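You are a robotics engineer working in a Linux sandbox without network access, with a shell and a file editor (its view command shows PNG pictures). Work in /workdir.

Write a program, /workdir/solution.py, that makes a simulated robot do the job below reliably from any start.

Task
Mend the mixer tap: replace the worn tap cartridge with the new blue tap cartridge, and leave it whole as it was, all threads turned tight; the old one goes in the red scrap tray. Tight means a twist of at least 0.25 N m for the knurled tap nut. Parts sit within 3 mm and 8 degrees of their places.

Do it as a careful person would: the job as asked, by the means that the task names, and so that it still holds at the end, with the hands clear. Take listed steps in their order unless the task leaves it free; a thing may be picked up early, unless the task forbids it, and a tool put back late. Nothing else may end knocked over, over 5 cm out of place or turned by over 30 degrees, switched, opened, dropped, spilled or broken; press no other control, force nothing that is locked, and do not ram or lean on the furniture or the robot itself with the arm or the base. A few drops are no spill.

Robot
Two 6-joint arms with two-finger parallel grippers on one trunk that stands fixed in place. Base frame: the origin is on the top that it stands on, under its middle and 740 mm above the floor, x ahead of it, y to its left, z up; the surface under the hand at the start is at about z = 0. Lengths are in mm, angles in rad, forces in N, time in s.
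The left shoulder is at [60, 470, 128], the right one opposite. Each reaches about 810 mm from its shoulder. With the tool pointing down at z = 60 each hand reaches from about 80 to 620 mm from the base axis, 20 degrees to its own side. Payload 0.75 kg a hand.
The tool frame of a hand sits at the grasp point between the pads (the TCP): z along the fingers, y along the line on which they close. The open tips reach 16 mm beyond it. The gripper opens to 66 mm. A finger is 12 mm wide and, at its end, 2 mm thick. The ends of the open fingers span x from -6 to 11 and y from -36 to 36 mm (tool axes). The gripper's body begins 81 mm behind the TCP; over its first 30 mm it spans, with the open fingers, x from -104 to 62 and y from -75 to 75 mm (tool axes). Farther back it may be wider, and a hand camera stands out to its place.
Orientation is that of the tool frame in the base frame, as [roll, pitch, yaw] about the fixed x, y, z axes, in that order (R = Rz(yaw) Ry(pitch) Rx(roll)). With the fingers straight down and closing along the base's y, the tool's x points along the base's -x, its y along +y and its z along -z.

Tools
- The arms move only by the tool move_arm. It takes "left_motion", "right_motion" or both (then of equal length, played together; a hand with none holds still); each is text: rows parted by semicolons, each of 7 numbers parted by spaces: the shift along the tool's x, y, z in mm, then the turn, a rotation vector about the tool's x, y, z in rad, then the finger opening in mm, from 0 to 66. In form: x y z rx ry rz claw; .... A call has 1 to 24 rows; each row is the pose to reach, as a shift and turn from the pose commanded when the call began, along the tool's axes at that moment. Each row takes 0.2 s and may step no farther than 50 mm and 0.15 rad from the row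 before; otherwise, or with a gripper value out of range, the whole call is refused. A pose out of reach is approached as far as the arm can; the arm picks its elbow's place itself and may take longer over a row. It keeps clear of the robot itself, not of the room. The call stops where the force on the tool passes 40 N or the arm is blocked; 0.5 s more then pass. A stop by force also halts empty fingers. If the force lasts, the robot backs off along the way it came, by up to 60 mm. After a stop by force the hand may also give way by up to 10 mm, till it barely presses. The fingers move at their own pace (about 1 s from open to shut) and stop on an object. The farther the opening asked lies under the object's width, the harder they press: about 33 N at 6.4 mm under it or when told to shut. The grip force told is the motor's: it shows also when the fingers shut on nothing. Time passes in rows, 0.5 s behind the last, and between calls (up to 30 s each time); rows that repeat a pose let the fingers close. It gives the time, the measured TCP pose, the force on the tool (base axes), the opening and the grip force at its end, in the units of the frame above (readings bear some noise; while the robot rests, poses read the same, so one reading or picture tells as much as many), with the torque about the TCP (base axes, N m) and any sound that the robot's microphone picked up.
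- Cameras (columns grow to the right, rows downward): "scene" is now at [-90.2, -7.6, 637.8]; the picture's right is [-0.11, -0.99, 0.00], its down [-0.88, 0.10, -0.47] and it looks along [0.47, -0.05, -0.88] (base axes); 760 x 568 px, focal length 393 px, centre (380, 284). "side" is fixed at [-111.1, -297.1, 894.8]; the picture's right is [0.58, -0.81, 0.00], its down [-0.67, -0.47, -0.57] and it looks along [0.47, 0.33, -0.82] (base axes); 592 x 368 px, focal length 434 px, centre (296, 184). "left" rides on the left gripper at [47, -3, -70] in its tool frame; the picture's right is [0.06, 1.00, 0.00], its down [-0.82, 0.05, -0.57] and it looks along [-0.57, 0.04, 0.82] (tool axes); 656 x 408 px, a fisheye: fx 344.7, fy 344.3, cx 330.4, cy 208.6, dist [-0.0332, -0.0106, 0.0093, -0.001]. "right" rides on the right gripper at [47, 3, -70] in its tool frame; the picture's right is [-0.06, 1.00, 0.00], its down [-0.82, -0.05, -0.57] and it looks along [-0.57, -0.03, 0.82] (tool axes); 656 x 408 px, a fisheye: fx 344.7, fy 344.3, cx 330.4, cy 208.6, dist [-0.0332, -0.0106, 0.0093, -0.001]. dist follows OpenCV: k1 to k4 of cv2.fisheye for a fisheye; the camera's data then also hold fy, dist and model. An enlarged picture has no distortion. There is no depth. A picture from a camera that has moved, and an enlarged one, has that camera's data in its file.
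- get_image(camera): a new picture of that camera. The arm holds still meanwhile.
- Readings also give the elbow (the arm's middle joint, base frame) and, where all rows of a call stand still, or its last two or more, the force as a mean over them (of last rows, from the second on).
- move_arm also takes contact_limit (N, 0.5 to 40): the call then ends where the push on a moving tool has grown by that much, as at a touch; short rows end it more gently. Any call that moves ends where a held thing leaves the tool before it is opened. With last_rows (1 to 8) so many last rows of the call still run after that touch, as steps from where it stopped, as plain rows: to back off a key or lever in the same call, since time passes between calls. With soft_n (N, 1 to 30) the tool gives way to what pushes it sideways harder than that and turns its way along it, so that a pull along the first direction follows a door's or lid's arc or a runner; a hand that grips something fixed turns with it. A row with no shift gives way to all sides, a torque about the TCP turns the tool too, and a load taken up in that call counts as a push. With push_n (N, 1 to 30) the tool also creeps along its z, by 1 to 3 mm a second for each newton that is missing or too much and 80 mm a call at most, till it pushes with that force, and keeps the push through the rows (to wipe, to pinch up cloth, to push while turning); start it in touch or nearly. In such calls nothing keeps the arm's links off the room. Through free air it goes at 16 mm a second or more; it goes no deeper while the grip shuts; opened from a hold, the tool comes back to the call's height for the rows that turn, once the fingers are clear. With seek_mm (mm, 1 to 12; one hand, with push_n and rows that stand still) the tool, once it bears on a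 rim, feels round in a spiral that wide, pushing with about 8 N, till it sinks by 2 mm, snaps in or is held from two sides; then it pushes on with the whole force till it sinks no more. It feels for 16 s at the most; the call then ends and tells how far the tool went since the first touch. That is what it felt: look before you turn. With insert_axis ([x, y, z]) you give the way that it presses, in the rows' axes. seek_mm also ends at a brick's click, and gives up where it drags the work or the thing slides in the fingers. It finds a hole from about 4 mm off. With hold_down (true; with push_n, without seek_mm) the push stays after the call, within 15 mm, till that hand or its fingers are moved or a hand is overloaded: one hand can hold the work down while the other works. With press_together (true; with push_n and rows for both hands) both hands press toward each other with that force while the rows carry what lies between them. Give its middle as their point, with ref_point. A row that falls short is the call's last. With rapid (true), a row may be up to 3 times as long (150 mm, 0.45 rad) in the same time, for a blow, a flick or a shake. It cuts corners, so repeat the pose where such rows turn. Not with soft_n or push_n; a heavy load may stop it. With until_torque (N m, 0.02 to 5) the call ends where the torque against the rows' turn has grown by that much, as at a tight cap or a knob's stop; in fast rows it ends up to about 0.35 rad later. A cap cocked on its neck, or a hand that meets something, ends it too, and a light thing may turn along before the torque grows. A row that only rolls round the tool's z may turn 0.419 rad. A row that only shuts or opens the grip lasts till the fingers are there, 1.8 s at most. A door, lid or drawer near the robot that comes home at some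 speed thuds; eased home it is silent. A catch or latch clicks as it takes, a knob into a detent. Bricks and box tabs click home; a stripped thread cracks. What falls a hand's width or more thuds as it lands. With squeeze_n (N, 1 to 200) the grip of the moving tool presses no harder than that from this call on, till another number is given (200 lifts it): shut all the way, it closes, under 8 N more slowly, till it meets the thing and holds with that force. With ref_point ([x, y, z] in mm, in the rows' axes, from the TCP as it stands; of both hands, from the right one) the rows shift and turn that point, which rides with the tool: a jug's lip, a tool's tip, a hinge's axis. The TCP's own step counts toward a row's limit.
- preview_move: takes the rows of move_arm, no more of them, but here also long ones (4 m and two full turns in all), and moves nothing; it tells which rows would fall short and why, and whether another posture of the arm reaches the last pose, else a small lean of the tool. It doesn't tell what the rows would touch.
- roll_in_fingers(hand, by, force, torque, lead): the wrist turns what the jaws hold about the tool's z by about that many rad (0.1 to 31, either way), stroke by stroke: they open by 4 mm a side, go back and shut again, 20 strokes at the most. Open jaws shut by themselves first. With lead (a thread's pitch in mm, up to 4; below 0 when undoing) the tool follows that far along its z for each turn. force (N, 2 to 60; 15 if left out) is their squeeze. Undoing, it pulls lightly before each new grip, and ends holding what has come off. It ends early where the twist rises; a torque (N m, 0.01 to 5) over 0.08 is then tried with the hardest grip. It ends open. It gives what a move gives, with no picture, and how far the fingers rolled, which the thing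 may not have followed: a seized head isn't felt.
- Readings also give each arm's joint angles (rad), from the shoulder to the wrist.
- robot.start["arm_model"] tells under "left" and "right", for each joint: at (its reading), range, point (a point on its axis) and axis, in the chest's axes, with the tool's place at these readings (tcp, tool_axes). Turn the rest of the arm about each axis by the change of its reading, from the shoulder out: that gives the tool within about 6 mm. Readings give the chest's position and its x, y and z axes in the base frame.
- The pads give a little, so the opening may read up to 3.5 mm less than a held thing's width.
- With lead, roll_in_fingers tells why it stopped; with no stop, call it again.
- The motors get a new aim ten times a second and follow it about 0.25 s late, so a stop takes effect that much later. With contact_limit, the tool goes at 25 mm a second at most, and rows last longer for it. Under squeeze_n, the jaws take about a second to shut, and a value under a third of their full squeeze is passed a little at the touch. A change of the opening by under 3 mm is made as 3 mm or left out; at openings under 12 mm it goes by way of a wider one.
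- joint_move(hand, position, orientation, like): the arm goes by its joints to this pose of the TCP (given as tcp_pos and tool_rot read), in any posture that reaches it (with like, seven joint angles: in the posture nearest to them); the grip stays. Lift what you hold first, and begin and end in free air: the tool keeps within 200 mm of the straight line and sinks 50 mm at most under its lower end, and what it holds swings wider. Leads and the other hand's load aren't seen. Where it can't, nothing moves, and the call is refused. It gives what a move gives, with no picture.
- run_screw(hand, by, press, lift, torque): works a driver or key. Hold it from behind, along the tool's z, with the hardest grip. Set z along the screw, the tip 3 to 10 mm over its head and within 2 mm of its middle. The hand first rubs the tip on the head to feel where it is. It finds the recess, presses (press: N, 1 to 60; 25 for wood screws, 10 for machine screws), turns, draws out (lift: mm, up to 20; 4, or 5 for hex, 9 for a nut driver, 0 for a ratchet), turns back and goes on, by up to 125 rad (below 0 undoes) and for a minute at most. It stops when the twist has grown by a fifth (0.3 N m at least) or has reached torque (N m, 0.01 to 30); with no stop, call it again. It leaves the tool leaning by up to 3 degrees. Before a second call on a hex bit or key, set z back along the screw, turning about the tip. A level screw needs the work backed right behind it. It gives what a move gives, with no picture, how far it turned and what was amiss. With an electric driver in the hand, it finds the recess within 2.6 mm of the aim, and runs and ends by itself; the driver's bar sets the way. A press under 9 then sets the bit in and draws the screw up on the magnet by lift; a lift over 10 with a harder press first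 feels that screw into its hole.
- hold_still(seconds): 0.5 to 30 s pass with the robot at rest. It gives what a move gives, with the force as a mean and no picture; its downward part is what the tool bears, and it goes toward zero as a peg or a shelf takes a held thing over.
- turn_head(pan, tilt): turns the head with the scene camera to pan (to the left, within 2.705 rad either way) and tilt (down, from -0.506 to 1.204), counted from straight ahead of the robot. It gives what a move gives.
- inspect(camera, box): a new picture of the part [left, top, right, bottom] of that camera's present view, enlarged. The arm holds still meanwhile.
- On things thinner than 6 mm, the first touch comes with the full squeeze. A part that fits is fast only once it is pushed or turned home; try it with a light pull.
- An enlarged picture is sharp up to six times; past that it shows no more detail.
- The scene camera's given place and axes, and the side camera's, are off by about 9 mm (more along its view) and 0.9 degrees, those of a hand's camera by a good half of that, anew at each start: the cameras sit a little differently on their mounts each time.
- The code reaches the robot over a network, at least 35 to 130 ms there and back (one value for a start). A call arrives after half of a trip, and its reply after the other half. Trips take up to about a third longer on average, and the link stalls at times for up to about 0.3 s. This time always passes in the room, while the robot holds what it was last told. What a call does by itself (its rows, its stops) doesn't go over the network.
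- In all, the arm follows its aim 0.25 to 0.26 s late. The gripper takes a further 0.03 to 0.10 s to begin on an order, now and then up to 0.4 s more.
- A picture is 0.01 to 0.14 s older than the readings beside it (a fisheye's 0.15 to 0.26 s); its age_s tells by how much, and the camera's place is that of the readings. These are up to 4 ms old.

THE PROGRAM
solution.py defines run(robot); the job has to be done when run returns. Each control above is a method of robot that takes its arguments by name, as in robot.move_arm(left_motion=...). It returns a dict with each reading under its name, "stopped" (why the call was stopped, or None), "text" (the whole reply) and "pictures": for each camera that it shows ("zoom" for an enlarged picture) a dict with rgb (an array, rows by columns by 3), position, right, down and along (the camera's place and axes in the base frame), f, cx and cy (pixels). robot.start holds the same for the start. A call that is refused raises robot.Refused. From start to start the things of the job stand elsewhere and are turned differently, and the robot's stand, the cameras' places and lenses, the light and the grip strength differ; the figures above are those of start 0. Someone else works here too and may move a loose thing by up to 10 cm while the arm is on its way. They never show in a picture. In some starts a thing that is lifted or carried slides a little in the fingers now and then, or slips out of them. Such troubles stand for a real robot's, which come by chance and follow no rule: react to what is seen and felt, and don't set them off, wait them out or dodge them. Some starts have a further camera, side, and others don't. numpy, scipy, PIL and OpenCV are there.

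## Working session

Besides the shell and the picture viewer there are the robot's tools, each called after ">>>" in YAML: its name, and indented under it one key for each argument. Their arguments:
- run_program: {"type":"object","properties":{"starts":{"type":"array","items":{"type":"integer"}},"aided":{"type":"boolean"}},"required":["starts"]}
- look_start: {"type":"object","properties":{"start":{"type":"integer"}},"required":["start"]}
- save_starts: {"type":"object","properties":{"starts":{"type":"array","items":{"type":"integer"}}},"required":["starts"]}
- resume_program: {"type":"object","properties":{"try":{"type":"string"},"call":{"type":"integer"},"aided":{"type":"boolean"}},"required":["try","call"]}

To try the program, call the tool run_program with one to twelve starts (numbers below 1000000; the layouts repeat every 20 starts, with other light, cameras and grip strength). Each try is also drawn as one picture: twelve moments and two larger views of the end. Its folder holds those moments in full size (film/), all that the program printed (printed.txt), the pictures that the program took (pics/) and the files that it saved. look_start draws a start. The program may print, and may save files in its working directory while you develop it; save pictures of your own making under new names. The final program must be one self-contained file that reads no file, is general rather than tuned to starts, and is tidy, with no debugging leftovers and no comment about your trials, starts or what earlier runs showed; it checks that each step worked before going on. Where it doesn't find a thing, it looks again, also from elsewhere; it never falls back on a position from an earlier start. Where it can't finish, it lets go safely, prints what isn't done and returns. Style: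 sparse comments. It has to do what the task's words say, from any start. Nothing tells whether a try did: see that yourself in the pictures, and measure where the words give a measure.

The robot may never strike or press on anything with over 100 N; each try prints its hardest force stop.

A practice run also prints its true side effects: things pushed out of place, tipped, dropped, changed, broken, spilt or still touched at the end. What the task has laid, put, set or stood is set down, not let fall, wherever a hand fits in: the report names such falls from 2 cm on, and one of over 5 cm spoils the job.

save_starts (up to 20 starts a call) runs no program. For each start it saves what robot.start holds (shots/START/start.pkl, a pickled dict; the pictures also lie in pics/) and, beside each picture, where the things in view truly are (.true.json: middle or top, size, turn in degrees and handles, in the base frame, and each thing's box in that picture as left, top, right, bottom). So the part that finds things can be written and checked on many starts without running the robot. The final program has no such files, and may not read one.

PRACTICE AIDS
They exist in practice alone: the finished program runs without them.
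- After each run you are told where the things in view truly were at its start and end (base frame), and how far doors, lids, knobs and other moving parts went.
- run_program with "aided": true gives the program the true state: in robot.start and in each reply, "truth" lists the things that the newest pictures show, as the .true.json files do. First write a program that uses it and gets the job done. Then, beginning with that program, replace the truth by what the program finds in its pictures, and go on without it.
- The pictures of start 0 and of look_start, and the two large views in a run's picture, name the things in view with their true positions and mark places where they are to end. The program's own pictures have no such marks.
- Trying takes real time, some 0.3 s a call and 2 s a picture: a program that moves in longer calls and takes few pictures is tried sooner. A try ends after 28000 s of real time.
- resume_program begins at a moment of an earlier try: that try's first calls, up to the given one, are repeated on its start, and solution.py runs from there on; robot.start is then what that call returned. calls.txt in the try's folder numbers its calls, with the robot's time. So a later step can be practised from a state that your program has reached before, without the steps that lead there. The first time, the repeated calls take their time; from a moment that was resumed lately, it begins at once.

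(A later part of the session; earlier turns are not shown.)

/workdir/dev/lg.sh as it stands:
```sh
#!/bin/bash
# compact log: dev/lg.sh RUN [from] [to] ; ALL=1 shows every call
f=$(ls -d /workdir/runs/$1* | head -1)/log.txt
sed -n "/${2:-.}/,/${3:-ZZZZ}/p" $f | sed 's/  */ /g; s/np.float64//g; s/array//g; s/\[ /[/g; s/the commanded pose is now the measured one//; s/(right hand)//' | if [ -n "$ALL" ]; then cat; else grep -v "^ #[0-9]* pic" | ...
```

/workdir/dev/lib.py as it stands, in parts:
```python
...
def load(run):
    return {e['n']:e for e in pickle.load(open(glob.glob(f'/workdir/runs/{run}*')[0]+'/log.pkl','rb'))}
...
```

```bash
cd /workdir && cat src/e_parts.py src/f_scene.py; cat dev/spy.py dev/main.py
```

```text
NUT = Shape([(21.5, 0), (24.9, 0), (24.9, 26.2), (23.85, 27.3), (9.9, 27.3), (9.9, 24), (21.5, 24)])
RING = Shape([(10.3, 0), (14.9, 0), (14.9, 8.9), (14.4, 9.4), (10.3, 9.4)])
DOME = Shape([(26, 0), (28, 0), (28, 58.1), (25, 61.2), (8, 61.2), (8, 59), (26, 59)])
CARTRIDGE = Shape([(0, 0), (15.5, 0), (15.5, 39), (14.5, 40), (9, 40), (9, 53.2), (8, 54.2), (0, 54.2)],
                  [(-3.9, 3.9, 54.2, 80.3), (3.9, 3.9, 54.2, 80.3), (-19.3, 3.2, 16, 34.7), (-15, 3.2, 16, 34.7)])
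LEVER = Shape([], [(-15.5, 15.1, 0, 19.4), (15.5, 15.1, 0, 19.4), (-83.3, 11.4, 15, 19.4), (-15.5, 14.9, 14, 19.4),
                   (-14.8, 14, 19.4, 20.5), (14.4, 14, 19.4, 20.5), (-82.2, 10.3, 19.4, 20.5), (-16.2, 13.8, 19.4, 20.5)],
              [(2.5, 0, 4, 21.2), (2.5, 0, -4, 21.2)], 4.4 * np.array([(1, 1, 0), (1, -1, 0), (-1, -1, 0), (-1, 1, 0)]))
WHOLE_TAP = Shape([], [(-83.3, 11.4, 182, 187), (15.5, 15.1, 181, 187), (-124, 16, 75, 85.4), (-28, 16, 70, 85.4)])


def lug_angle(view, X):
    """By which quarter turn the pose of a cartridge that is seen from above misses its lug."""
    lug = np.array([[x, y, z] for x in (-18.5, -17.5) for y in (-2, 0, 2) for z in (18, 26, 34)])
    body = CARTRIDGE.lines[norm(CARTRIDGE.lines[:, :2], axis=1) < 15.6, :3]
    outline = cv2.convexHull(view.project(apply(X, body * [1.05, 1.05, 1])).astype(np.float32))
    scores = []
    for quarter in range(4):
        uv = view.project(apply(X @ spin(quarter * np.pi / 2), lug))
        clear = np.array([cv2.pointPolygonTest(outline, (u, v), False) < 0 for u, v in uv]) & view.shows(uv)
        scores.append((sample(view.mask("blue"), uv[None])[0, clear].sum() + 0.4) / (clear.sum() + 1))
    say("lug", np.array(scores))
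    return np.argmax(scores) * np.pi / 2


class Part:
    """seat: its height on the tap; entry: how far above that it first meets a tight place; push: what seats it;
    grip: the point by which it is held when upright; waists: the same when tipped, the best first;
    sides: the ways in which it can rest, each with the side to turn it onto next."""

    def __init__(self, name, shape, colour, seat, entry, push, grip, waists, sides):
        self.name, self.shape, self.colour = name, shape, colour
        self.seat, self.entry, self.push, self.waists = seat, entry, push, waists
        self.sides, self.after = [shape.resting(tipped) for tipped, _ in sides], [after for _, after in sides]
        self.grasp = downward(grip)
        self.opening = gape(self.width(self.grasp))
        self.round = not len(shape.bars)
        self.spot, self.side, self.last = None, 0, None

    def lay(self, X, side):
        self.spot, self.side, self.last = X, side, X[:3, 3]

    def spins(self, side):
        """Whether it looks the same however it is turned when it rests on that side."""
        return self.round and side != 1

    def width(self, grasp):
        """The opening at which the fingers hold it with the tool at that pose on it."""
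        pads = block((0, 7, 3), (-33, 33, 133), (-8, 15, 7))
        return 2 * abs(pads[self.shape.contains(apply(grasp, pads)), 1]).max(initial=0)

    def grasps(self, side):
        """The ways to hold it as it rests: cost, the tool's pose on its spot, and the side to put it down on."""
        frame = self.sides[side].frame
        if not side:
            quarters = (0,) if self.round else (0, 2) if self.shape is LEVER else (0, 1, -1, 2)
            for lean, quarter in itertools.product((0, 0.3, -0.3, 0.55, -0.55, 0.75, -0.75), quarters):
                cost = 10 * abs(lean) + abs(quarter) + 3 * bool(lean or quarter)
                yield cost, frame @ spin(quarter * np.pi / 2) @ self.grasp @ pitch(lean), 0
            return
        onward = frame[:3, :3] @ self.sides[self.after[side]].frame[2, :3]
        for rank, waist in enumerate(self.waists):
            above = downward(apply(frame, waist), np.arctan2(onward[1], onward[0]))
            for lean, yaw in itertools.product((0, 0.3, -0.3, 0.55, -0.55, 0.72, 0.8, -0.8), (0, np.pi)):
                grasp = above @ pitch(lean) @ spin(yaw) @ shift(-3.5, 0, -9)
                if lean > 0.7 and not rank:
                    yield 8 - 10 * lean, grasp, self.after[side]
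                else:
                    yield 20 + 10 * abs(lean) + 3 * rank, grasp, side


def gape(width):
    return min(66, max(30, width + 16))


def parts():
    """The tap's parts from the bottom up, and the new cartridge."""
    axial = lambda *heights: [z * UP for z in heights]
    two = [(np.eye(4), 0), (pitch(np.pi / 2), 0)]
    three = two + [(pitch(np.pi), 1)]
    five = [(pitch(-0.2), 0)] + three[1:] + [(bank(side * np.pi / 2) @ spin(side * 0.054), 1) for side in (-1, 1)]
    worn, new = (Part(name, CARTRIDGE, colour, 100, 28, 12, (2.5, 0, 72), axial(26, 8, 47, 68), two)
                 for name, colour in (("worn cartridge", "wood"), ("blue cartridge", "blue")))
    nut = Part("nut", NUT, "warm", 117, 13, 6, (0.5, 0, 20), axial(14), three)
    ring = Part("ring", RING, "red", 144, 10.5, 4, (2, 0, 17), axial(5), two)
    dome = Part("dome", DOME, "grey", 100, 44, 5, (2, 0, 48), axial(33, 12, 52), three)
    lever = Part("lever", LEVER, "grey", 167, 13.5, 18, (2, 0, 17), [(0, 0, 10), (-40, 0, 17.5), (-76, 0, 17.5)], five)
    return worn, nut, ring, dome, lever, new


# ---------------------------------------------------------------- the table from the head

CELL = 4.0
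TABLE = np.stack(np.meshgrid(np.arange(-100, 700, CELL), np.arange(-700, 700, CELL), [0.0], indexing="ij"), -1)[:, :, 0]


def from_above(view, colour, z=0.0):
    uv = view.project(TABLE + z * UP)
    return sample(view.mask(colour), uv) * view.shows(uv)


def cell(points):
    return (points[..., 1::-1] - TABLE[0, 0, 1::-1]) / CELL


def blobs(view, mask, z, least, most):
    """Middles of the mask's patches whose area, seen square on, lies between least and most."""
    count, labels, stats, middles = cv2.connectedComponentsWithStats(mask.astype(np.uint8))
    places = view.on_plane(middles[1:], z)
    depth = apply(inv(view.T), places)[:, 2]
    area = stats[1:, cv2.CC_STAT_AREA] * depth ** 3 / view.f ** 2 / norm(places - view.T[:3, 3], axis=1)
    return list(places[(area > least) & (area < most) & (depth > 0)])


def cleaned(mask, size):
    return cv2.morphologyEx(mask.astype(np.uint8), cv2.MORPH_OPEN, np.ones((size, size)))


def guess_board(view):
    """The board's pose, up to quarter turns, where wood lies inside its outline and mat outside."""
    wood, mat = (cv2.GaussianBlur(from_above(view, colour, BOARD[2]), (0, 0), 1) for colour in ("wood", "mat"))
    places = TABLE[cv2.dilate(wood, np.ones((15, 15))) > 0.8][:, None]
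    P, _, N = board_outline(np.zeros(3), 10)
    best = (0.3, None)
    for yaw in np.radians(np.arange(-45, 45, 5)) if len(places) else ():
        inner, outer = (cell(places + (P + s * N) @ turn(yaw * UP).T) for s in (-7, 12))
        score = (sample(wood, inner) * sample(mat, outer)).mean(1)
        if score.max() > best[0]:
            best = (score.max(), upright(places[score.argmax(), 0], yaw))
    return best[1]


def changes(view, before):
    """Where the view differs from an earlier one, leaving out where the mat has come free."""
    uv = view.within(before)
    mat, was_mat = view.mask("mat") > 0, sample(before.mask("mat"), uv) > 0.5
    d = cv2.GaussianBlur(view.log - sample(before.log, uv), (0, 0), 1)
    return (abs(d - np.median(d[mat & was_mat], 0)).max(-1) > 0.13) & before.shows(uv) & (was_mat | ~mat)


def distance(free):
    """For each cell of the table, how far it is to one that is not free."""
    return CELL * cv2.distanceTransform(free.astype(np.uint8), cv2.DIST_L2, 5)


def from_mat(view):
    return distance(cv2.medianBlur(from_above(view, "mat", 20), 3) < 0.5)


def from_leaflet(view):
    bright = sample(view.light, view.project(TABLE)) > 0.7 * np.median(view.light[view.mask("mat") > 0])
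    return distance(cv2.blur(from_above(view, "grey") * bright, (21, 21)) < 0.47)


def from_box(points, X, low, high):
    local = apply(inv(X), points)
    return norm(local - np.clip(local, low, high), axis=-1)


def hand_points(opening):
    """Points on the fingers, the camera and the gripper's body, in the tool frame."""
    fingers = [[x, side * (opening / 2 + y), 16 - t] for t in np.linspace(0, 97, 20) for side in (-1, 1)
               for x in np.linspace(-1.6 - 0.167 * t, 8.7 + 0.249 * t, 3) for y in (0, 2 + 0.284 * t)]
    return np.vstack([fingers, block((35, 70, 3), (-22, 22, 4), (-62, -81, 2)), block((-104, 62, 9), (-75, 75, 8), (-81, -141, 3))])


# ---- development only
import pickle, json, time, traceback, sys
np.set_printoptions(precision=2, suppress=True, linewidth=250)
_LOGF = None
def say(*a):
    global _LOGF
    if _LOGF is None: _LOGF = open("log.txt", "w")
    print(*a, file=_LOGF, flush=True)
def show(T):
    return "[%.1f %.1f %.1f | %.1f %.1f %.1f]" % (*T[:3, 3], *np.degrees([T[0, 2], T[1, 2], np.arctan2(T[1, 0], T[0, 0])]))
class Spy:
    KEYS = {"lever": "mixer lever", "dome": "chrome dome", "ring": "hot limit ring", "nut": "knurled tap nut", "worn cartridge": "worn tap cartridge", "blue cartridge": "blue tap cartridge"}
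    def __init__(s, robot, replay=()):
        s.r, s.start, s.Refused, s.n, s.job, s.replay = robot, robot.start, robot.Refused, 0, None, list(replay)
        if s.replay: s.start = s.replay.pop(0)
        s.dropped = []
        s.out = open("record.pkl", "wb"); s.keep(dict(s.start))
        s.truth = {t["name"]: t for t in s.start.get("truth") or [] if "centre" in t}
        s.origin = np.array(s.truth["chrome dome"]["centre"]) * [1, 1, 0] if "chrome dome" in s.truth else None
    def keep(s, item):
        pickle.dump(item, s.out); s.out.flush()
    def true(s, part, tap=None):
        t = s.truth.get(s.KEYS[part.name])
        if not t or s.origin is None: return ""
        c = np.array(t["centre"]) - s.origin + (0 if tap is not None or s.job.tap is None else s.job.tap[:3, 3])
        return "TRUE c=%.0f %.0f %.0f foot=%.0f yaw=%.0f tilt=%.0f" % (*c, t["foot_top_z"][0], (t["yaw"] + 270) % 360 - 180, t["tilt"])
    def meddle(s, kw):
        """Deliberate drops, to practise on."""
        side = "left" if "left_motion" in kw else "right"
        a = getattr(s.job, side)
        if not DROPS or not a.load or len(kw) > 1: return kw
        rows = np.array([r.split() for r in kw[side + "_motion"].split(";")], float)
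        if len(rows) < 4 or norm(rows[-1, :3]) < 25 or rows[:, 6].max() > a.held - 3: return kw
        rng = np.random.default_rng(int(abs(sum(s.start["right_tcp_pos"])) * 10) + 1000 * s.n + DROPS.get("seed", 0))
        name = a.load.name
        if s.dropped.count(name) >= 1 or rng.random() > DROPS.get(name.split()[-1], DROPS["all"]): return kw
        s.dropped.append(name)
        k = rng.integers(1, min(len(rows), 14))
        at = a.T @ nudge(rows[k])
        clear = at[2, 3] > 70 and (norm(gap(at, s.job.tap)[:2]) > 30 or at[2, 3] > s.job.top + 60)
        tip = rng.uniform(-0.35, 0.35) * (rng.random() < 0.6) * clear
        out = rows[:k + 1].copy()
        out[:, 4] += np.clip(tip, -0.02 * (1 + np.arange(k + 1)), 0.02 * (1 + np.arange(k + 1)))
        extra = [out[-1] + [0, 0, 0, 0, (tip - (out[-1, 4] - rows[k, 4])) * t, 0, 0] for t in (0.34, 0.67, 1)] if tip else []
        out = np.vstack([out] + extra)
        if not tip: out[-1:, 6] = min(66, a.held + 7)
        hold = np.tile(out[-1], (6, 1)); hold[:3, 6] = min(66, a.held + 7); hold[3:, 6] = a.claw
        say("! DROP", name, show(inv(s.job.tap) @ at), round(tip, 2))
        return a.motion(np.vstack([out, hold]))
    def __getattr__(s, name):
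        def call(**kw):
            old = bool(s.replay)
            if old:
                e = s.replay.pop(0); r = e["reply"]
                if e["name"] != name: raise RuntimeError(f"replay differs at {s.n + 1}: {e['name']} / {name}")
            else:
                if name == "move_arm": kw = s.meddle(kw)
                r = getattr(s.r, name)(**kw)
            s.n += 1
            for t in r.get("truth") or []:
                if "centre" in t: s.truth[t["name"]] = t
            side = "left" if "left_motion" in kw or kw.get("camera") == "left" else "right"
            a = s.job and getattr(s.job, side)
            s.keep(dict(n=s.n, name=name, kw=kw, reply=dict(r), T=a and a.T, mount=a and a.mount, tap=s.job and s.job.tap, hold=s.job and s.job.hold))
            if "right_tcp_pos" in r:
                extra = [l for l in r["text"].split("\n") if not l.startswith(("left_", "right_", "chest", "head", "time", "right joints", "left joints", "stops so"))]
                opts = {k: (np.round(v, 2) if k == "insert_axis" else v) for k, v in kw.items() if not k.endswith("motion")}
                mo = kw.get("right_motion") or kw.get("left_motion") or ""
                last = np.array(mo.split(";")[-1].split(), float) if mo else ""
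                g = lambda k: r[f"{side}_{k}"]
                say(f"  #{s.n} t={r['time']} {side[0]} {mo.count(';') + 1 if mo else name} {last} {opts or ''} p={g('tcp_pos')} w={g('grip_width')} g={g('grip_force')} F={g('wrist_force')} T={g('wrist_torque')} {' | '.join(extra)}")
            else:
                say(f"  #{s.n} pic {kw}")
            return r
        return call
def records(path):
    out = []
    with open(path, "rb") as f:
        while True:
            try: out.append(pickle.load(f))
            except (EOFError, pickle.UnpicklingError): return out
def run(robot):
    replay = ()
    if REPLAY:
        import glob
        replay = records(glob.glob(f"/workdir/runs/{REPLAY[0]}*")[0] + "/record.pkl")[:REPLAY[1] + 1]
    spy = Spy(robot, replay)
    try:
        spy.job = Job(spy)
        spy.job.mend()
        print("calls", spy.n)
    except Exception:
        say(traceback.format_exc()); print(traceback.format_exc()[-600:])
```

```bash
cd /workdir && ls runs | tail -12; ls runs/021*34* ; W=220 dev/lg.sh '021*34' "PUT ON dome" | head -90
```

```text
020_start29
020_start30
021_start31
021_start32
021_start33
021_start34
021_start35
021_start36
021_start37
021_start38
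021_start39
021_start40
calls.txt
film
film.png
log.txt
pics
printed.txt
record.pkl
solution.py
PUT ON dome
 grasp right [0.0 0.0 0.0 | 0.0 0.0 0.0] 0 0 66
 on table dome [194.2 -77.1 -1.2 | 0.4 0.2 -0.0] 0.72 TRUE c=194 -77 31 foot=0 yaw=1 tilt=0
 on table dome [195.2 -75.7 -0.6 | 0.2 0.0 -0.0] 0.66 TRUE c=194 -77 31 foot=0 yaw=1 tilt=0
 on table dome [195.5 -75.5 -1.0 | 0.1 0.0 -0.0] 0.65 TRUE c=194 -77 31 foot=0 yaw=1 tilt=0
 in hand dome [0.3 -0.1 1.2 | -0.0 0.0 -0.0] 0.57 at [-164.6 60.5 15.9 | 0.7 1.8 0.8] TRUE c=-164 62 47 foot=15 yaw=1 tilt=2 [0.57]
 sight jump [-0.06 -0.01 -0.59] tool [0.3 -1.3 257.6 | 0.3 -1.5 -0.0]
 in hand dome [0.2 -0.1 1.1 | 0.0 0.0 -0.0] 0.74 at [-1.7 -0.1 210.7 | 0.3 -1.5 -0.0] TRUE c=-2 -1 242 foot=211 yaw=0 tilt=2 [0.74]
 sight jump [-0.43 0.3 0.65] tool [1.9 0.2 198.5 | -0.3 -0.2 0.1]
 in hand dome [0.3 -0.0 1.1 | -0.0 -0.0 -0.0] 0.63 at [0.4 0.4 151.6 | -0.4 -0.2 0.1] TRUE c=0 0 182 foot=151 yaw=0 tilt=1 [0.63]
 lined up [0.3 -0.3 44.5 | 0.0 0.2 0.1]
 pressed [0.5 0.3 33.5 | -0.1 0.1 0.2] [-1. 1.2 3.5]
 pressed [0.6 0.3 16.5 | -0.1 -0.0 0.3] [0.1 -0.1 3.2]
 pressed [0.9 0.3 0.3 | -0.2 -0.0 0.4] [-0.7 -0.5 2.5]
 pressed [1.0 0.4 -0.4 | -0.3 -0.0 0.5] [-2.8 -1.7 1.8]
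 sight jump [0.33 -0.05 0.16] tool [2.8 0.4 146.7 | -0.4 -0.2 0.4]
 in hand dome [0.2 -0.1 1.1 | 0.3 0.1 0.0] 0.61 at [1.3 0.4 99.8 | -0.1 -0.1 0.4] TRUE c=1 0 131 foot=100 yaw=0 tilt=0 [0.61]
 sight jump [0.31 -0.13 -0.29] tool [0.6 0.0 214.0 | 0.2 0.5 0.0]
 SEATED dome [0.3 0.1 0.2 | 0.9 0.2 -0.0] 0.71 TRUE c=1 0 131 foot=100 yaw=0 tilt=0
PUT ON lever
 grasp right [0.0 0.0 0.0 | -0.0 0.0 0.0] 0 0 46.0
 on table lever [292.1 -304.2 -0.8 | 0.1 0.4 -0.7] 0.65 TRUE c=258 -303 7 foot=-13 yaw=0 tilt=11
 on table lever [292.9 -303.2 1.1 | 0.5 0.6 -0.6] 0.63 TRUE c=258 -303 7 foot=-13 yaw=0 tilt=11
 on table lever [292.8 -303.1 0.3 | 0.5 0.8 -0.9] 0.65 TRUE c=258 -303 7 foot=-13 yaw=0 tilt=11
! DROP lever [-64.1 -156.6 39.3 | 10.8 -0.8 -180.0] 0.0
 in hand lever [-2.0 0.0 -10.5 | -2.5 -0.2 -1.3] 0.52 at [-66.3 -163.4 5.3 | -12.3 2.0 -1.2] TRUE c=-102 -162 7 foot=-13 yaw=-1 tilt=11 [0.37, 0.43, 0.52]
 sight jump [-0.04 -0.32 -0.24] tool [5.1 -1.8 236.1 | 2.0 -0.0 1.0]
 in hand lever [-1.3 -0.1 -13.5 | 0.2 -0.3 -1.4] 0.66 at [0.7 -2.0 205.7 | 2.2 -0.3 -0.4] TRUE c=-35 -1 219 foot=207 yaw=-1 tilt=2 [0.66]
 sight jump [-0.3 0.33 0.57] tool [3.4 -0.2 219.4 | -0.0 -0.1 1.3]
 in hand lever [-0.9 -0.1 -14.4 | 3.3 -0.4 -1.6] 0.68 at [0.5 -0.3 188.0 | 3.3 -0.5 -0.3] TRUE c=-36 0 200 foot=188 yaw=0 tilt=2 [0.68]
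 lined up [0.2 -0.5 15.4 | 0.0 0.1 -0.2]
 pressed [-0.1 -1.0 10.1 | -1.6 -1.5 0.0] [-0.6 0.6 16.3]
 pressed [2.2 0.1 -1.0 | -2.3 -2.0 0.1] [2.8 2. 17. ]
 pressed [2.5 0.4 -2.4 | -2.6 -2.3 0.0] [2.3 3.5 19.6]
 sight jump [0.19 -0.43 -0.09] tool [2.3 -0.9 196.0 | -5.8 -1.9 1.3]
 in hand lever [-1.2 -0.1 -13.9 | 4.5 -0.3 -1.0] 0.59 at [2.3 0.0 164.9 | -1.3 -2.0 0.5] TRUE c=-35 0 174 foot=158 yaw=1 tilt=6 [0.59]
 sight jump [0.16 -0.06 -0.15] tool [-1.6 -0.2 232.1 | -0.9 -0.2 0.3]
 SEATED lever [0.1 -0.0 -0.9 | -0.2 -0.1 0.3] 0.63 TRUE c=-35 0 175 foot=161 yaw=0 tilt=4
```

```bash
cd /workdir && ls runs/021_start34/film; cat runs/021_start34/printed.txt | tail -20; for r in runs/019* runs/02[01]*; do echo $r $(grep "SEATED lever" $r/log.txt | tail -1 | cut -c16-) $(grep "pressed" $r/log.txt | tail -1 | sed 's/  */ /g'); done
```

```text
00_0s.png
01_26s.png
02_66s.png
03_133s.png
04_210s.png
05_291s.png
06_376s.png
07_461s.png
08_549s.png
09_708s.png
10_858s.png
11_1049s.png
The tap is mended and the worn cartridge is in the tray.
calls 717
runs/019_start12 [0.8 -0.2 0.8 | -0.3 0.1 0.4] 0.68 TRUE c=-34 0 178 foot=167 yaw=0 tilt=0 pressed [1.5 -0.6 -1.3 | -0.7 -2.8 -0.3] [-0.5 0.4 18.3]
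runs/019_start13 [0.7 -0.2 1.1 | -0.3 -0.1 0.4] 0.67 TRUE c=-34 0 178 foot=167 yaw=0 tilt=0 pressed [1.3 -0.9 0.5 | -0.3 -0.9 0.0] [ 0.1 -2.4 19.5]
runs/019_start14 [0.4 -0.2 -0.0 | 1.0 0.3 0.2] 0.69 TRUE c=-34 0 178 foot=167 yaw=0 tilt=0 pressed [1.8 -0.2 -1.3 | -1.2 -1.2 0.3] [-1.8 -2.6 20.7]
runs/019_start15 [2.6 0.5 -2.8 | 0.9 -0.3 0.3] 0.62 TRUE c=-35 0 178 foot=167 yaw=0 tilt=0 pressed [0.6 -0.1 -0.8 | 0.4 -1.6 0.1] [2.4 5.1 6.1]
runs/019_start16 [0.2 0.0 -0.0 | 0.8 -0.1 0.1] 0.67 TRUE c=-34 0 178 foot=167 yaw=0 tilt=0 pressed [0.7 0.0 -0.8 | -1.2 -2.8 -0.2] [ 1.7 2.2 19.4]
runs/019_start17 [0.9 -0.2 0.6 | -0.1 0.1 -0.1] 0.62 TRUE c=-34 0 178 foot=167 yaw=0 tilt=0 pressed [1.8 0.6 -2.0 | -1.0 -1.7 -0.2] [ 0.5 1.1 17.8]
runs/020_start19 [1.1 -0.2 0.2 | -0.8 0.1 0.2] 0.68 TRUE c=-34 0 178 foot=167 yaw=0 tilt=0 pressed [0.3 0.8 0.4 | -0.8 -2.1 0.3] [-1.4 -2.6 18.4]
runs/020_start20 [0.4 -0.2 1.1 | -0.2 0.2 0.5] 0.72 TRUE c=-34 0 178 foot=167 yaw=0 tilt=0 pressed [1.2 0.4 -0.2 | -1.9 -2.0 -0.0] [ 1. 0.7 19.9]
runs/020_start21 [0.5 0.0 -0.2 | 0.8 0.0 0.7] 0.66 TRUE c=-34 0 178 foot=167 yaw=1 tilt=0 pressed [1.0 -0.2 -0.9 | -1.4 -1.8 0.1] [-0.9 -1.9 19.6]
runs/020_start22 [0.0 -0.5 1.6 | 0.0 0.3 -0.7] 0.65 TRUE c=-34 0 178 foot=165 yaw=0 tilt=2 pressed [1.5 -0.1 0.5 | -0.7 -2.1 -0.6] [-1.1 0.5 6.2]
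runs/020_start23 [0.5 -0.1 1.0 | -0.0 -0.1 -0.1] 0.73 TRUE c=-34 0 178 foot=167 yaw=0 tilt=0 pressed [0.8 -0.5 -1.5 | -1.3 -2.5 -0.3] [-0.2 -1.1 18.4]
runs/020_start24 [0.7 -0.1 -0.0 | -0.1 0.1 0.4] 0.63 TRUE c=-35 0 178 foot=167 yaw=0 tilt=0 pressed [1.3 -0.6 -1.5 | -1.1 -3.5 -0.5] [ 1.4 1.4 -2.6]
runs/020_start25 [0.5 -0.2 1.0 | -0.0 -0.1 0.2] 0.72 TRUE c=-34 0 178 foot=167 yaw=0 tilt=0 pressed [1.1 -0.6 -0.4 | -1.0 -1.2 -0.2] [-0.4 -3.4 19.2]
runs/020_start26 [0.2 0.0 1.5 | -0.6 0.0 0.5] 0.66 TRUE c=-34 0 178 foot=167 yaw=0 tilt=0 pressed [0.4 -0.1 -0.9 | -0.0 -1.0 0.5] [ 0. -1.5 19.5]
runs/020_start27 [0.5 -0.2 1.0 | -0.1 -0.1 -0.3] 0.69 TRUE c=-34 0 178 foot=167 yaw=0 tilt=0 pressed [1.1 -0.8 -2.0 | -1.1 -2.2 -1.2] [ 1.2 3.9 -2.4]
runs/020_start28 [0.7 -0.3 1.5 | -0.6 -0.0 -0.4] 0.67 TRUE c=-34 0 178 foot=167 yaw=-1 tilt=0 pressed [0.6 -0.1 -0.8 | -1.3 -2.7 -0.6] [-0.3 -0.5 18.8]
runs/020_start29 [-0.0 -0.0 0.4 | 0.7 -0.1 -0.5] 0.68 TRUE c=-34 0 178 foot=167 yaw=-1 tilt=0 pressed [0.8 -0.4 0.1 | -1.0 -2.6 -0.7] [ 0. 0.4 18.9]
runs/020_start30 [0.2 -0.2 -0.0 | 1.1 0.1 -0.1] 0.68 TRUE c=-35 0 178 foot=167 yaw=0 tilt=0 pressed [0.6 0.2 -0.5 | -0.5 -1.1 -0.5] [-0.9 -3.3 17.5]
runs/021_start31 [-0.1 -1.3 1.0 | -0.9 0.0 -1.4] 0.69 TRUE c=-35 0 177 foot=163 yaw=-1 tilt=5 pressed [0.2 0.2 2.1 | -1.9 -1.7 -1.4] [-1.5 -9.4 5.7]
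runs/021_start32 [0.7 -6.5 -5.0 | -0.1 -0.1 -4.9] 0.43 TRUE c=-35 -231 7 foot=-13 yaw=48 tilt=11
runs/021_start33 [0.2 -0.3 0.1 | 0.3 0.2 0.2] 0.69 TRUE c=-34 0 178 foot=167 yaw=0 tilt=0 pressed [0.8 -0.1 -0.7 | -0.7 -1.9 0.1] [-0.3 -2.8 20.5]
runs/021_start34 [0.1 -0.0 -0.9 | -0.2 -0.1 0.3] 0.63 TRUE c=-35 0 175 foot=161 yaw=0 tilt=4 pressed [2.5 0.4 -2.4 | -2.6 -2.3 0.0] [ 2.3 3.5 19.6]
runs/021_start35 [0.6 -0.2 1.3 | -0.2 -0.0 -0.3] 0.73 TRUE c=-34 0 178 foot=167 yaw=0 tilt=0 pressed [1.7 -0.9 -1.0 | -0.4 -0.5 -1.2] [ 0.3 0.4 -3.1]
runs/021_start36 [0.3 0.0 1.7 | -0.3 -0.1 0.4] 0.68 TRUE c=-34 0 178 foot=167 yaw=0 tilt=0 pressed [1.7 -0.4 -2.4 | -1.3 -2.4 -0.1] [ 0.6 -0.5 17.1]
runs/021_start37 [0.2 -0.1 1.4 | -0.1 0.1 -0.3] 0.72 TRUE c=-34 0 178 foot=167 yaw=0 tilt=0 pressed [0.3 0.4 -0.6 | -1.2 -2.6 -0.3] [ 0.3 0. 18.2]
runs/021_start38 [0.7 -0.1 0.9 | -0.2 0.1 0.0] 0.7 TRUE c=-34 0 178 foot=167 yaw=0 tilt=0 pressed [2.4 0.5 -2.0 | -1.3 -2.4 0.3] [-0.3 -0.5 20.6]
runs/021_start39 [0.7 -0.1 1.1 | -0.6 0.0 -0.0] 0.7 TRUE c=-35 0 178 foot=167 yaw=0 tilt=0 pressed [0.9 1.5 0.3 | -1.4 -3.2 0.1] [ 1.6 1.8 21.5]
runs/021_start40 [0.5 -0.1 1.2 | -0.2 0.1 0.2] 0.73 TRUE c=-34 0 178 foot=167 yaw=0 tilt=0 pressed [2.3 0.6 -1.4 | -2.0 -2.3 -0.2] [-1.2 -2.5 18.8]
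```

```bash
cd /workdir && for r in runs/020_start2[0-4] runs/021_start3[14]; do echo == $r; grep -n -i -o "#[0-9]* t=[0-9.]*\|click[^|]*\|thud[^|]*\|sound[^|]*" $r/log.txt | grep -i -B1 "click\|thud\|sound" | grep -v "^--" | paste -sd' ' | cut -c1-400; done; ALL=1 W=260 dev/lg.sh 020_start22 "PUT ON lever" | tail -32
```

```text
== runs/020_start20

== runs/020_start21

== runs/020_start22

== runs/020_start23

== runs/020_start24

== runs/021_start31

== runs/021_start34

 #464 pic {'camera': 'right', 'box': [110, 0, 550, 240]}
 sight jump [-0.44 -0.27 -0.09] tool [-1.5 -6.1 197.7 | -2.7 -3.1 1.1]
 in hand lever [2.5 -0.2 -3.4 | 1.8 0.9 -0.7] 0.58 at [-0.0 -5.2 177.3 | -0.9 -2.1 0.5] TRUE c=-38 -6 189 foot=176 yaw=1 tilt=3
! stuck [-0.0 -5.2 10.3 | -0.9 -2.1 0.5]
 #465 t=549.3 r 4 [-1.27 6.83 -16.77 0.04 0.02 0.01 20. ] p=[196.8, -108.0, 205.1] w=31.1 g=32.5 F=[-2.1, -5.9, -3.0] T=[0.11, -0.09, 0.0] 
 #466 pic {'camera': 'right', 'box': [110, 0, 550, 240]}
 sight jump [0.36 0.04 -0.4 ] tool [-0.6 -6.2 208.5 | -1.4 0.1 0.3]
 in hand lever [2.5 -0.3 -3.5 | 1.9 1.0 -0.7] 0.56 at [0.4 -6.5 188.1 | 0.4 1.2 -0.4] TRUE c=-37 -6 201 foot=189 yaw=0 tilt=1
 #467 t=550.6 r 1 [0.56 6.11 0.58 -0.02 -0.01 -0.01 20. ] p=[197.8, -103.7, 204.3] w=31.1 g=33.0 F=[-1.0, -5.1, -2.9] T=[-0.14, -0.05, -0.03] 
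 #468 t=551.3 r 1 [1.53 1.8 -0.02 -0.01 -0.01 -0.01 20. ] p=[196.0, -99.6, 204.5] w=31.1 g=33.1 F=[-1.1, -2.7, -1.0] T=[-0.12, 0.07, -0.03] 
 #469 t=552.1 r 1 [-0.27 -2.3 0.04 0. 0. 0. 20. ] p=[196.2, -99.2, 204.5] w=31.1 g=33.0 F=[0.5, 2.6, 1.2] T=[-0.12, 0.09, -0.03] 
 #470 t=552.9 r 1 [-0.07 -2.69 0.03 0. 0. 0. 20. ] p=[197.1, -100.3, 203.5] w=31.1 g=33.2 F=[2.2, 4.0, 0.9] T=[0.02, -0.07, -0.03] 
 #471 t=553.6 r 1 [0.79 -1.58 -0.01 0. 0. 0. 20. ] p=[196.5, -102.6, 200.4] w=31.1 g=33.1 F=[2.0, 7.0, 0.7] T=[-0.16, 0.0, 0.01] 
 #472 pic {'camera': 'right', 'box': [110, 0, 550, 240]}
 sight jump [-0.13 0.34 0.47] tool [-1.1 -0.4 204.4 | -1.8 -0.6 0.8]
 in hand lever [0.6 -0.3 -1.4 | 2.4 1.1 -0.6] 0.63 at [-1.9 -0.6 185.9 | 0.6 0.6 0.3] TRUE c=-37 -1 196 foot=184 yaw=0 tilt=1
 #473 t=554.9 r 1 [-1.63 0.38 2.47 -0.01 -0.01 0.01 20. ] p=[197.2, -101.4, 196.9] w=31.1 g=32.7 F=[3.1, 7.3, 0.6] T=[-0.07, 0.09, 0.0] 
 #474 t=555.7 r 1 [-1.04 -0.81 -0.01 0. -0.01 -0. 20. ] p=[198.0, -101.9, 196.6] w=31.1 g=32.6 F=[1.7, 5.8, 1.1] T=[-0.04, 0.07, -0.01] 
 lined up [-0.3 0.4 15.1 | 0.3 -0.1 -0.1]
 #475 t=573.9 r 6 [0. 0. 0. 0. 0. 0. 20.] {'push_n': 18, 'insert_axis': ([0.04, -0.02, 1. ]), 'seek_mm': 3} p=[199.4, -103.2, 182.0] w=31.1 g=32.8 F=[-1.1, 0.5, 6.2] T=[0.07, -0.06, 0.06] the right tool went since the first touch: [0.0, -0.2, -0.7]
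 pressed [1.5 -0.1 0.5 | -0.7 -2.1 -0.6] [-1.1 0.5 6.2]
 #476 pic {'camera': 'right', 'box': [110, 0, 550, 240]}
 sight jump [-0.31 -0.14 -0.04] tool [1.6 -1.0 185.9 | -3.1 -3.2 0.1]
 in hand lever [0.5 -0.3 -1.4 | 2.6 1.1 -0.5] 0.63 at [1.1 -0.3 167.5 | -0.5 -2.0 -0.3] TRUE c=-34 0 177 foot=164 yaw=0 tilt=3
 #477 t=576.6 r 2 [0. 0. 0. 0. 0. 0. 66.] p=[199.3, -102.8, 182.8] w=66.1 g=0.1 F=[0.7, 1.2, 1.3] T=[-0.07, -0.05, -0.01] 
 #478 t=577.5 r 2 [-0.06 -0.43 0.78 0. -0. -0. 66. ] p=[199.4, -102.9, 179.3] w=66.1 g=0.0 F=[0.0, -0.1, 1.3] T=[0.15, -0.07, 0.02] 
 #479 t=579.5 r 7 [-1.16 2.41 -39.89 0.03 0.01 0. 66. ] p=[199.0, -105.4, 214.1] w=66.1 g=0.1 F=[-2.2, -5.1, -2.9] T=[0.12, -0.09, 0.01] 
 #480 t=580.4 r 2 [0.83 3.46 -5.17 0.01 0.04 0.01 66. ] p=[196.4, -102.4, 219.9] w=66.1 g=0.2 F=[-2.5, -6.0, -2.2] T=[0.12, -0.12, -0.01] 
 #481 pic {'camera': 'right', 'box': [110, 0, 550, 240]}
 sight jump [0.85 -0.48 -0.64] tool [-0.7 -1.0 223.2 | -0.3 0.2 -0.3]
 SEATED lever [0.0 -0.5 1.6 | 0.0 0.3 -0.7] 0.65 TRUE c=-34 0 178 foot=165 yaw=0 tilt=2
 #482 t=584.5 r 14 [-102.49 -298.35 -75.08 -0.01 0.01 -0.02 66. ] p=[296.4, -399.4, 292.6] w=66.1 g=0.0 F=[-0.4, 0.4, -2.8] T=[0.03, -0.09, 0.0] 
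```

```bash
cd /workdir && ALL=1 W=260 dev/lg.sh 021_start31 "PUT ON lever" | tail -42
```

```text
 in hand lever [0.4 0.2 -0.2 | -0.2 -0.3 0.2] 0.6 at [0.4 0.4 187.3 | 0.3 0.1 0.0] TRUE c=-34 0 198 foot=186 yaw=-1 tilt=1 [0.6]
 #551 t=689.6 r 1 [0.34 -0.45 2.82 -0. -0.01 0. 20. ] p=[249.4, -50.3, 199.8] w=31.0 g=32.6 F=[2.9, 6.4, 1.8] T=[-0.18, 0.07, 0.03] 
 #552 t=690.4 r 1 [0.66 -0.35 0.01 -0. -0. 0. 20. ] p=[248.3, -50.0, 196.7] w=31.0 g=32.6 F=[3.9, 8.1, 2.2] T=[-0.11, 0.09, 0.05] 
 #553 t=691.2 r 1 [-0.32 -0.52 -4.8 -0.01 -0. 0. 20. ] p=[248.2, -50.6, 197.0] w=31.0 g=33.1 F=[2.6, 5.5, -0.9] T=[-0.09, 0.09, -0.02] 
 #554 t=692.0 r 1 [-0.41 0.07 -4.49 -0.01 -0. 0. 20. ] p=[247.6, -51.9, 200.2] w=31.0 g=33.4 F=[1.6, 3.2, -1.7] T=[-0.02, 0.02, -0.01] 
 #555 t=692.9 r 1 [-1.09 1.33 -0.02 -0.01 -0. 0. 20. ] p=[247.7, -51.2, 200.8] w=31.0 g=32.9 F=[0.9, 1.9, -2.5] T=[-0.17, 0.01, 0.02] 
 #556 t=693.8 r 1 [-1. 0.66 -0.02 -0. 0. -0. 20. ] p=[248.8, -50.6, 202.2] w=31.0 g=33.3 F=[-0.4, -0.7, -4.5] T=[-0.01, -0.02, -0.01] 
 lined up [0.1 0.1 17.2 | -0.1 -0.2 -0.1]
 #557 t=695.6 r 6 [0. 0. 0. 0. 0. 0. 20.] {'push_n': 18, 'insert_axis': ([-0.03, -0.02, 1. ])} p=[249.5, -48.9, 198.8] w=31.0 g=33.1 F=[-0.5, 0.6, 16.4] T=[-0.33, 0.13, 0.01] 
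 pressed [1.1 2.6 13.7 | -1.3 -2.9 -0.0] [-0.5 0.6 16.4]
 #558 t=697.4 r 6 [0. 0. 0. 0. 0. 0. 20.] {'push_n': 18, 'insert_axis': ([-0.01, -0.07, 1. ])} p=[249.5, -48.7, 198.8] w=31.0 g=33.2 F=[-1.6, -0.3, 20.7] T=[-0.35, 0.12, -0.01] 
 pressed [1.2 2.9 13.7 | -1.5 -3.4 -0.0] [-1.6 -0.3 20.7]
 #559 pic {'camera': 'right', 'box': [110, 0, 550, 240]}
 sight jump [0.07 -0.02 -0.1 ] tool [2.5 1.8 197.8 | -1.3 -3.1 -0.1]
 in hand lever [0.4 0.3 -0.2 | -0.2 -0.5 0.3] 0.58 at [1.2 3.0 180.6 | -1.5 -3.6 0.2] TRUE c=-34 3 190 foot=178 yaw=0 tilt=4 [0.58]
! stuck [1.2 3.0 13.6 | -1.5 -3.6 0.2]
 #560 t=699.2 r 3 [0.84 -0.94 -13.85 0.06 0.03 0. 20. ] p=[248.5, -50.3, 194.7] w=31.0 g=33.2 F=[-1.6, -2.1, -4.4] T=[0.32, -0.05, -0.03] 
 #561 pic {'camera': 'right', 'box': [110, 0, 550, 240]}
 sight jump [-0.16 -0.2 -0.17] tool [1.4 0.0 193.8 | 1.1 1.7 -0.1]
 in hand lever [0.8 0.2 0.5 | -2.4 -0.4 0.5] 0.64 at [-0.2 -0.3 177.3 | -1.3 1.3 0.4] TRUE c=-35 0 187 foot=175 yaw=0 tilt=2 [0.64]
 #562 t=700.6 r 1 [-0.16 -0.15 -10.43 -0.02 0.02 0.01 20. ] p=[248.6, -51.5, 199.1] w=31.0 g=32.8 F=[-2.6, -4.3, -3.8] T=[0.11, -0.12, -0.01] 
 #563 t=701.5 r 1 [-0.01 1.1 -6.06 -0.02 -0.01 -0. 20. ] p=[249.1, -50.7, 199.6] w=31.0 g=33.3 F=[0.2, -0.9, -3.5] T=[-0.18, 0.01, 0.02] 
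 #564 t=702.3 r 1 [0.41 0.31 -5.51 -0.02 -0.01 -0. 20. ] p=[249.5, -49.9, 203.7] w=31.0 g=32.9 F=[2.1, 4.2, -1.9] T=[-0.2, 0.03, 0.01] 
 #565 pic {'camera': 'right', 'box': [110, 0, 550, 240]}
 sight jump [-0.2 -0.21 -0.22] tool [2.1 0.2 202.3 | 2.3 0.6 -0.7]
 in hand lever [0.7 0.2 0.6 | -2.4 -0.3 0.4] 0.62 at [0.1 0.2 186.0 | -0.1 0.3 -0.2] TRUE c=-34 1 197 foot=184 yaw=-1 tilt=3 [0.62]
 #566 t=703.6 r 1 [-0.07 -0.3 2.43 -0. 0. -0. 20. ] p=[250.5, -48.3, 204.2] w=31.0 g=32.7 F=[3.8, 7.2, 0.4] T=[-0.17, 0.01, 0.01] 
 #567 t=704.4 r 1 [0.8 -1.96 2.93 0.01 -0. 0.01 20. ] p=[249.8, -49.9, 202.0] w=31.0 g=32.8 F=[4.9, 9.5, 1.5] T=[-0.13, 0.08, 0.05] 
 lined up [0.3 0.3 17.2 | 0.2 -0.3 0.0]
 #568 t=723.0 r 6 [0. 0. 0. 0. 0. 0. 20.] {'push_n': 18, 'insert_axis': ([-0.07, -0.02, 1. ]), 'seek_mm': 3} p=[249.0, -50.5, 186.9] w=31.0 g=33.2 F=[-1.5, -9.4, 5.7] T=[-0.01, -0.21, 0.02] the right tool went since the first touch: [-0.5, -0.2, -0.3]
 pressed [0.2 0.2 2.1 | -1.9 -1.7 -1.4] [-1.5 -9.4 5.7]
 #569 pic {'camera': 'right', 'box': [110, 0, 550, 240]}
 sight jump [0.1 0.2 0.27] tool [1.7 -0.3 185.8 | 0.5 -1.6 -1.7]
 in hand lever [0.7 0.2 0.6 | -2.2 -0.4 0.4] 0.62 at [0.3 0.4 169.4 | -1.8 -1.9 -1.4] TRUE c=-35 1 179 foot=168 yaw=-2 tilt=2 [0.62]
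 #570 t=725.1 r 2 [0. 0. 0. 0. 0. 0. 66.] p=[242.1, -46.6, 182.5] w=66.0 g=0.1 F=[-1.3, -0.9, 0.7] T=[-0.13, 0.02, 0.01] 
 #571 t=726.1 r 2 [-6.93 -3.23 -4.9 -0.01 -0.01 0.01 66. ] p=[247.2, -49.3, 182.4] w=66.0 g=0.0 F=[-1.3, -2.5, -2.1] T=[0.18, -0.03, -0.01] 
 #572 t=728.1 r 7 [-0.21 0.75 -41.99 0.03 0.02 -0.01 66. ] p=[248.5, -51.3, 225.9] w=66.0 g=0.1 F=[-3.5, -6.8, -3.7] T=[0.11, -0.14, -0.01] 
 #573 t=729.2 r 2 [1.33 0.88 0.22 -0.01 -0.03 -0.01 66. ] p=[249.8, -49.2, 225.8] w=66.0 g=0.2 F=[1.6, 2.6, 2.4] T=[-0.12, 0.12, 0.0] 
 #574 pic {'camera': 'right', 'box': [110, 0, 550, 240]}
 sight jump [0.08 -0.45 -0.05] tool [2.6 0.8 224.8 | 0.5 0.3 -0.3]
 SEATED lever [-0.1 -1.3 1.0 | -0.9 0.0 -1.4] 0.69 TRUE c=-35 0 177 foot=163 yaw=-1 tilt=5
 #575 t=733.9 r 16 [-41.7 -357.29 -83.24 -0.01 -0.04 -0.01 66. ] p=[280.4, -410.2, 296.8] w=66.0 g=0.2 F=[3.3, 0.9, 2.0] T=[0.01, -0.15, -0.08] 
```

```bash
cd /workdir && ALL=1 W=200 dev/lg.sh 020_start20 "TAKE OFF lever" "SCRAP" | grep -A4 " 0. 0. 0. 0. 0. 0. [0-9.]*\] .*g=3" | grep -v "pic\|^--" | head -40; ALL=1 W=240 dev/lg.sh 020_start20 "PUT ON lever" | tail -16
```

```text
 lined up [-0.2 0.3 14.3 | 0.4 0.1 0.0]
 #494 t=584.8 r 6 [0. 0. 0. 0. 0. 0. 20.] {'push_n': 18, 'insert_axis': ([0.01, -0.04, 1. ])} p=[348.5, -149.1, 186.0] w=31.3 g=31.8 F=[1.1, 0.5, 15.4] T=[-0.5, 0.31, -0.08] heard: snap
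 pressed [0.8 0.3 0.2 | -1.1 -1.5 0.0] [1.1 0.5 15.4]
 #495 t=586.6 r 6 [0. 0. 0. 0. 0. 0. 20.] {'push_n': 18, 'insert_axis': ([0.03, -0.07, 1. ])} p=[348.6, -149.2, 185.6] w=31.3 g=31.8 F=[1.0, 0.7, 19.9] T=[-0.6, 0.32, -0.08] 
 pressed [1.2 0.4 -0.2 | -1.9 -2.0 -0.0] [1. 0.7 19.9]
 #496 pic {'camera': 'right', 'box': [110, 0, 550, 240]}
 sight jump [-0.22 -0.52 -0.72] tool [1.9 -0.4 185.1 | -4.2 -1.7 0.6]
 in hand lever [-0.9 -0.0 -0.7 | 5.1 0.1 -0.4] 0.63 at [0.3 0.0 167.2 | 0.9 -1.5 0.4] TRUE c=-35 0 178 foot=167 yaw=0 tilt=0
 #497 t=588.5 r 2 [0. 0. 0. 0. 0. 0. 66.] p=[346.7, -146.8, 173.8] w=66.0 g=0.0 F=[0.3, 0.9, 1.4] T=[0.08, -0.04, 0.03] 
 #498 t=589.7 r 3 [-2.45 -1.68 -11.85 -0.02 -0.01 0.01 66. ] p=[348.4, -148.9, 173.6] w=66.0 g=0.0 F=[4.4, 4.8, -0.5] T=[0.11, 0.0, -0.01] 
 #499 t=591.9 r 8 [-1.02 2.95 -49.67 0.01 -0.03 -0. 66. ] p=[348.3, -152.8, 220.0] w=66.0 g=0.0 F=[1.0, 0.8, -3.3] T=[0.15, -0.05, -0.04] 
 #500 t=592.9 r 2 [1.62 4.25 -3.78 -0.01 0.08 0. 66. ] p=[343.6, -148.6, 234.2] w=66.0 g=0.0 F=[-4.7, -4.4, -3.4] T=[0.11, -0.17, -0.01] 
 #501 pic {'camera': 'right', 'box': [110, 0, 550, 240]}
 sight jump [0.03 -0.17 -0.63] tool [-3.0 -0.1 232.9 | -1.3 -1.0 0.5]
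 SEATED lever [0.4 -0.2 1.1 | -0.2 0.2 0.5] 0.72 TRUE c=-34 0 178 foot=167 yaw=0 tilt=0
 #502 t=597.0 r 13 [72.29 -259.88 -82.97 0.01 -0.01 -0.01 66. ] p=[262.5, -409.1, 300.9] w=66.0 g=0.1 F=[3.1, 1.2, 1.7] T=[0.09, -0.16, -0.02] 
```

```bash
cd /workdir && python - <<'E'
import sys; sys.path.insert(0,'dev')
import pickle,glob
def records(path):
    out = []
    with open(path, "rb") as f:
        while True:
            try: out.append(pickle.load(f))
            except (EOFError, pickle.UnpicklingError): return out
R=records('runs/020_start20/record.pkl')
import re,collections
c=collections.Counter()
for e in R[1:]:
    t=e['reply'].get('text','')
    for l in t.split('\n'):
        c[re.sub(r'[-0-9.]+','#',l)[:90]]+=1
for k,v in c.most_common(): print(v,k)
print([ {k:v for k,v in t.items()} for t in R[-3]['reply'].get('truth',[])][:12])
E
```

```text
399 time: #
399 left_tcp_pos: [#, #, #]
399 left_tool_rot: [#, #, #]
399 left_wrist_force: [#, #, #]
399 left_wrist_torque: [#, #, #]
399 left_grip_width: #
399 left_grip_force: #
399 left_joint angles: [#, #, #, #, #, #, #]
399 left_elbow: [#, #, #]
399 right_tcp_pos: [#, #, #]
399 right_tool_rot: [#, #, #]
399 right_wrist_force: [#, #, #]
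399 right_wrist_torque: [#, #, #]
399 right_grip_width: #
399 right_grip_force: #
399 right_joint angles: [#, #, #, #, #, #, #]
399 right_elbow: [#, #, #]
399 chest position: [#, #, #]
399 chest axes: [[#, #, #], [#, #, #], [#, #, #]]
399 head pan, tilt: [#, #]
357 right joints allow a turn about the tool's z of: [#, #]
81 # times; it has an f, cx and cy of its own
75 left_mean force: [#, #, #]
75 right_mean force: [#, #, #]
26 left joints allow a turn about the tool's z of: [#, #]
13 taken
9 every row is in reach
1 heard: pop
1 stopped in row # (right hand): the torque grew by the amount asked; the commanded pose is 
1 heard: snap
[{'name': 'blue tap cartridge', 'centre': [348.0, -150.0, 140.0], 'size': [31.0, 35.0, 80.0], 'yaw': -89.0, 'tilt': 0, 'foot_top_z': [100.0, 180.0]}, {'name': 'knurled tap nut', 'centre': [350.0, -150.0, 130.0], 'size': [48.0, 48.0, 27.0], 'yaw': -138.0, 'tilt': 0, 'foot_top_z': [117.0, 144.0]}, {'name': 'hot limit ring', 'centre': [350.0, -150.0, 148.0], 'size': [29.0, 29.0, 9.0], 'yaw': -90.0, 'tilt': 0, 'foot_top_z': [144.0, 153.0]}, {'name': 'chrome dome', 'centre': [350.0, -150.0, 131.0], 'size': [55.0, 55.0, 61.0], 'yaw': -90.0, 'tilt': 0, 'foot_top_z': [100.0, 161.0]}, {'name': 'mixer lever', 'centre': [316.0, -150.0, 178.0], 'size': [32.0, 101.0, 21.0], 'yaw': -90.0, 'tilt': 0, 'foot_top_z': [167.0, 188.0]}, {'name': 'worn tap cartridge', 'centre': [318.0, 189.0, 44.0], 'size': [31.0, 35.0, 80.0], 'yaw': -90.0, 'tilt': 0, 'foot_top_z': [4.0, 84.0]}, {'name': 'red scrap tray', 'top': [320.0, 180.0, 4.0], 'size': [144.0, 124.0], 'yaw': -90.0}, {'name': 'mixer tap leaflet', 'centre': [592.0, -28.0, 133.0], 'size': [420.0, 193.0, 265.0], 'yaw': -107.0, 'tilt': 0, 'foot_top_z': [0.0, 265.0]}, {'name': 'red scrap tray', 'centre': [320.0, 180.0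, 13.0], 'size': [150.0, 130.0, 25.0], 'yaw': -90.0, 'tilt': 0, 'foot_top_z': [0.0, 25.0]}]
```

```bash
cd /workdir && for r in runs/019* runs/02[01]*; do echo $(basename $r) $(grep -o "^TAKE OFF .*\|^PUT ON .*\|^SCRAP\|heard: [a-z ,]*" $r/log.txt | sed 's/TAKE OFF /-/; s/PUT ON /+/; s/heard: /!/; s/ cartridge//' | paste -sd' '); done
```

```text
019_start12 -lever !pop -dome -ring -nut SCRAP +blue +nut +ring +dome +lever !snap
019_start13 -lever !pop -dome -ring -nut SCRAP +blue +nut +ring +dome +lever !snap
019_start14 -lever !pop -dome -ring -nut SCRAP +blue +nut +ring +dome +lever !snap
019_start15 -lever !pop -dome -ring -nut SCRAP +blue +nut +ring +dome +lever !snap
019_start16 -lever !pop -dome -ring -nut SCRAP +blue +nut +ring +dome +lever !snap
019_start17 -lever !pop -dome -ring -nut SCRAP +blue +nut +ring +dome +lever !snap
020_start19 -lever !pop -dome -ring -nut SCRAP +blue +nut +ring +dome +lever !snap
020_start20 -lever !pop -dome -ring -nut SCRAP +blue +nut +ring +dome +lever !snap
020_start21 -lever !pop -dome -ring -nut SCRAP +blue +nut +ring +dome +lever !snap
020_start22 -lever !pop -dome -ring -nut SCRAP +blue +nut +ring +dome +lever
020_start23 -lever !pop -dome -ring -nut SCRAP +blue +nut +ring +dome +lever !snap
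020_start24 -lever !pop -dome -ring -nut SCRAP +blue +nut +ring +dome +lever !snap
020_start25 -lever !pop -dome -ring -nut SCRAP +blue +nut +ring +dome +lever !snap
020_start26 -lever !pop -dome -ring -nut SCRAP +blue +nut +ring +dome +lever !snap
020_start27 -lever !pop -dome -ring -nut SCRAP +blue +nut +ring +dome +lever !snap
020_start28 -lever !pop -dome -ring -nut SCRAP +blue +nut +ring +dome +lever !snap
020_start29 -lever !pop -dome -ring -nut SCRAP +blue +nut +ring +dome +lever !snap
020_start30 -lever !pop -dome -ring -nut SCRAP +blue +nut +ring +dome +lever !snap
021_start31 -lever !pop -dome -ring -nut SCRAP +blue +nut +ring +dome +lever
021_start32 -lever !pop
021_start33 -lever !pop -dome -ring -nut SCRAP +blue +nut +ring +dome +lever !snap
021_start34 -lever !pop -dome -ring -nut SCRAP +blue +nut +ring +dome +lever
021_start35 -lever !pop -dome -ring -nut SCRAP !thud +blue +nut +ring +dome +lever !snap
021_start36 -lever !pop -dome -ring -nut SCRAP +blue +nut +ring +dome +lever !snap
021_start37 -lever !pop -dome -ring -nut SCRAP +blue +nut +ring +dome +lever !snap
021_start38 -lever !pop -dome -ring -nut SCRAP +blue +nut +ring +dome +lever !snap
021_start39 -lever !pop -dome -ring -nut SCRAP +blue +nut +ring +dome +lever !snap
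021_start40 -lever !pop -dome -ring -nut SCRAP +blue +nut +ring +dome +lever !thud !snap
```

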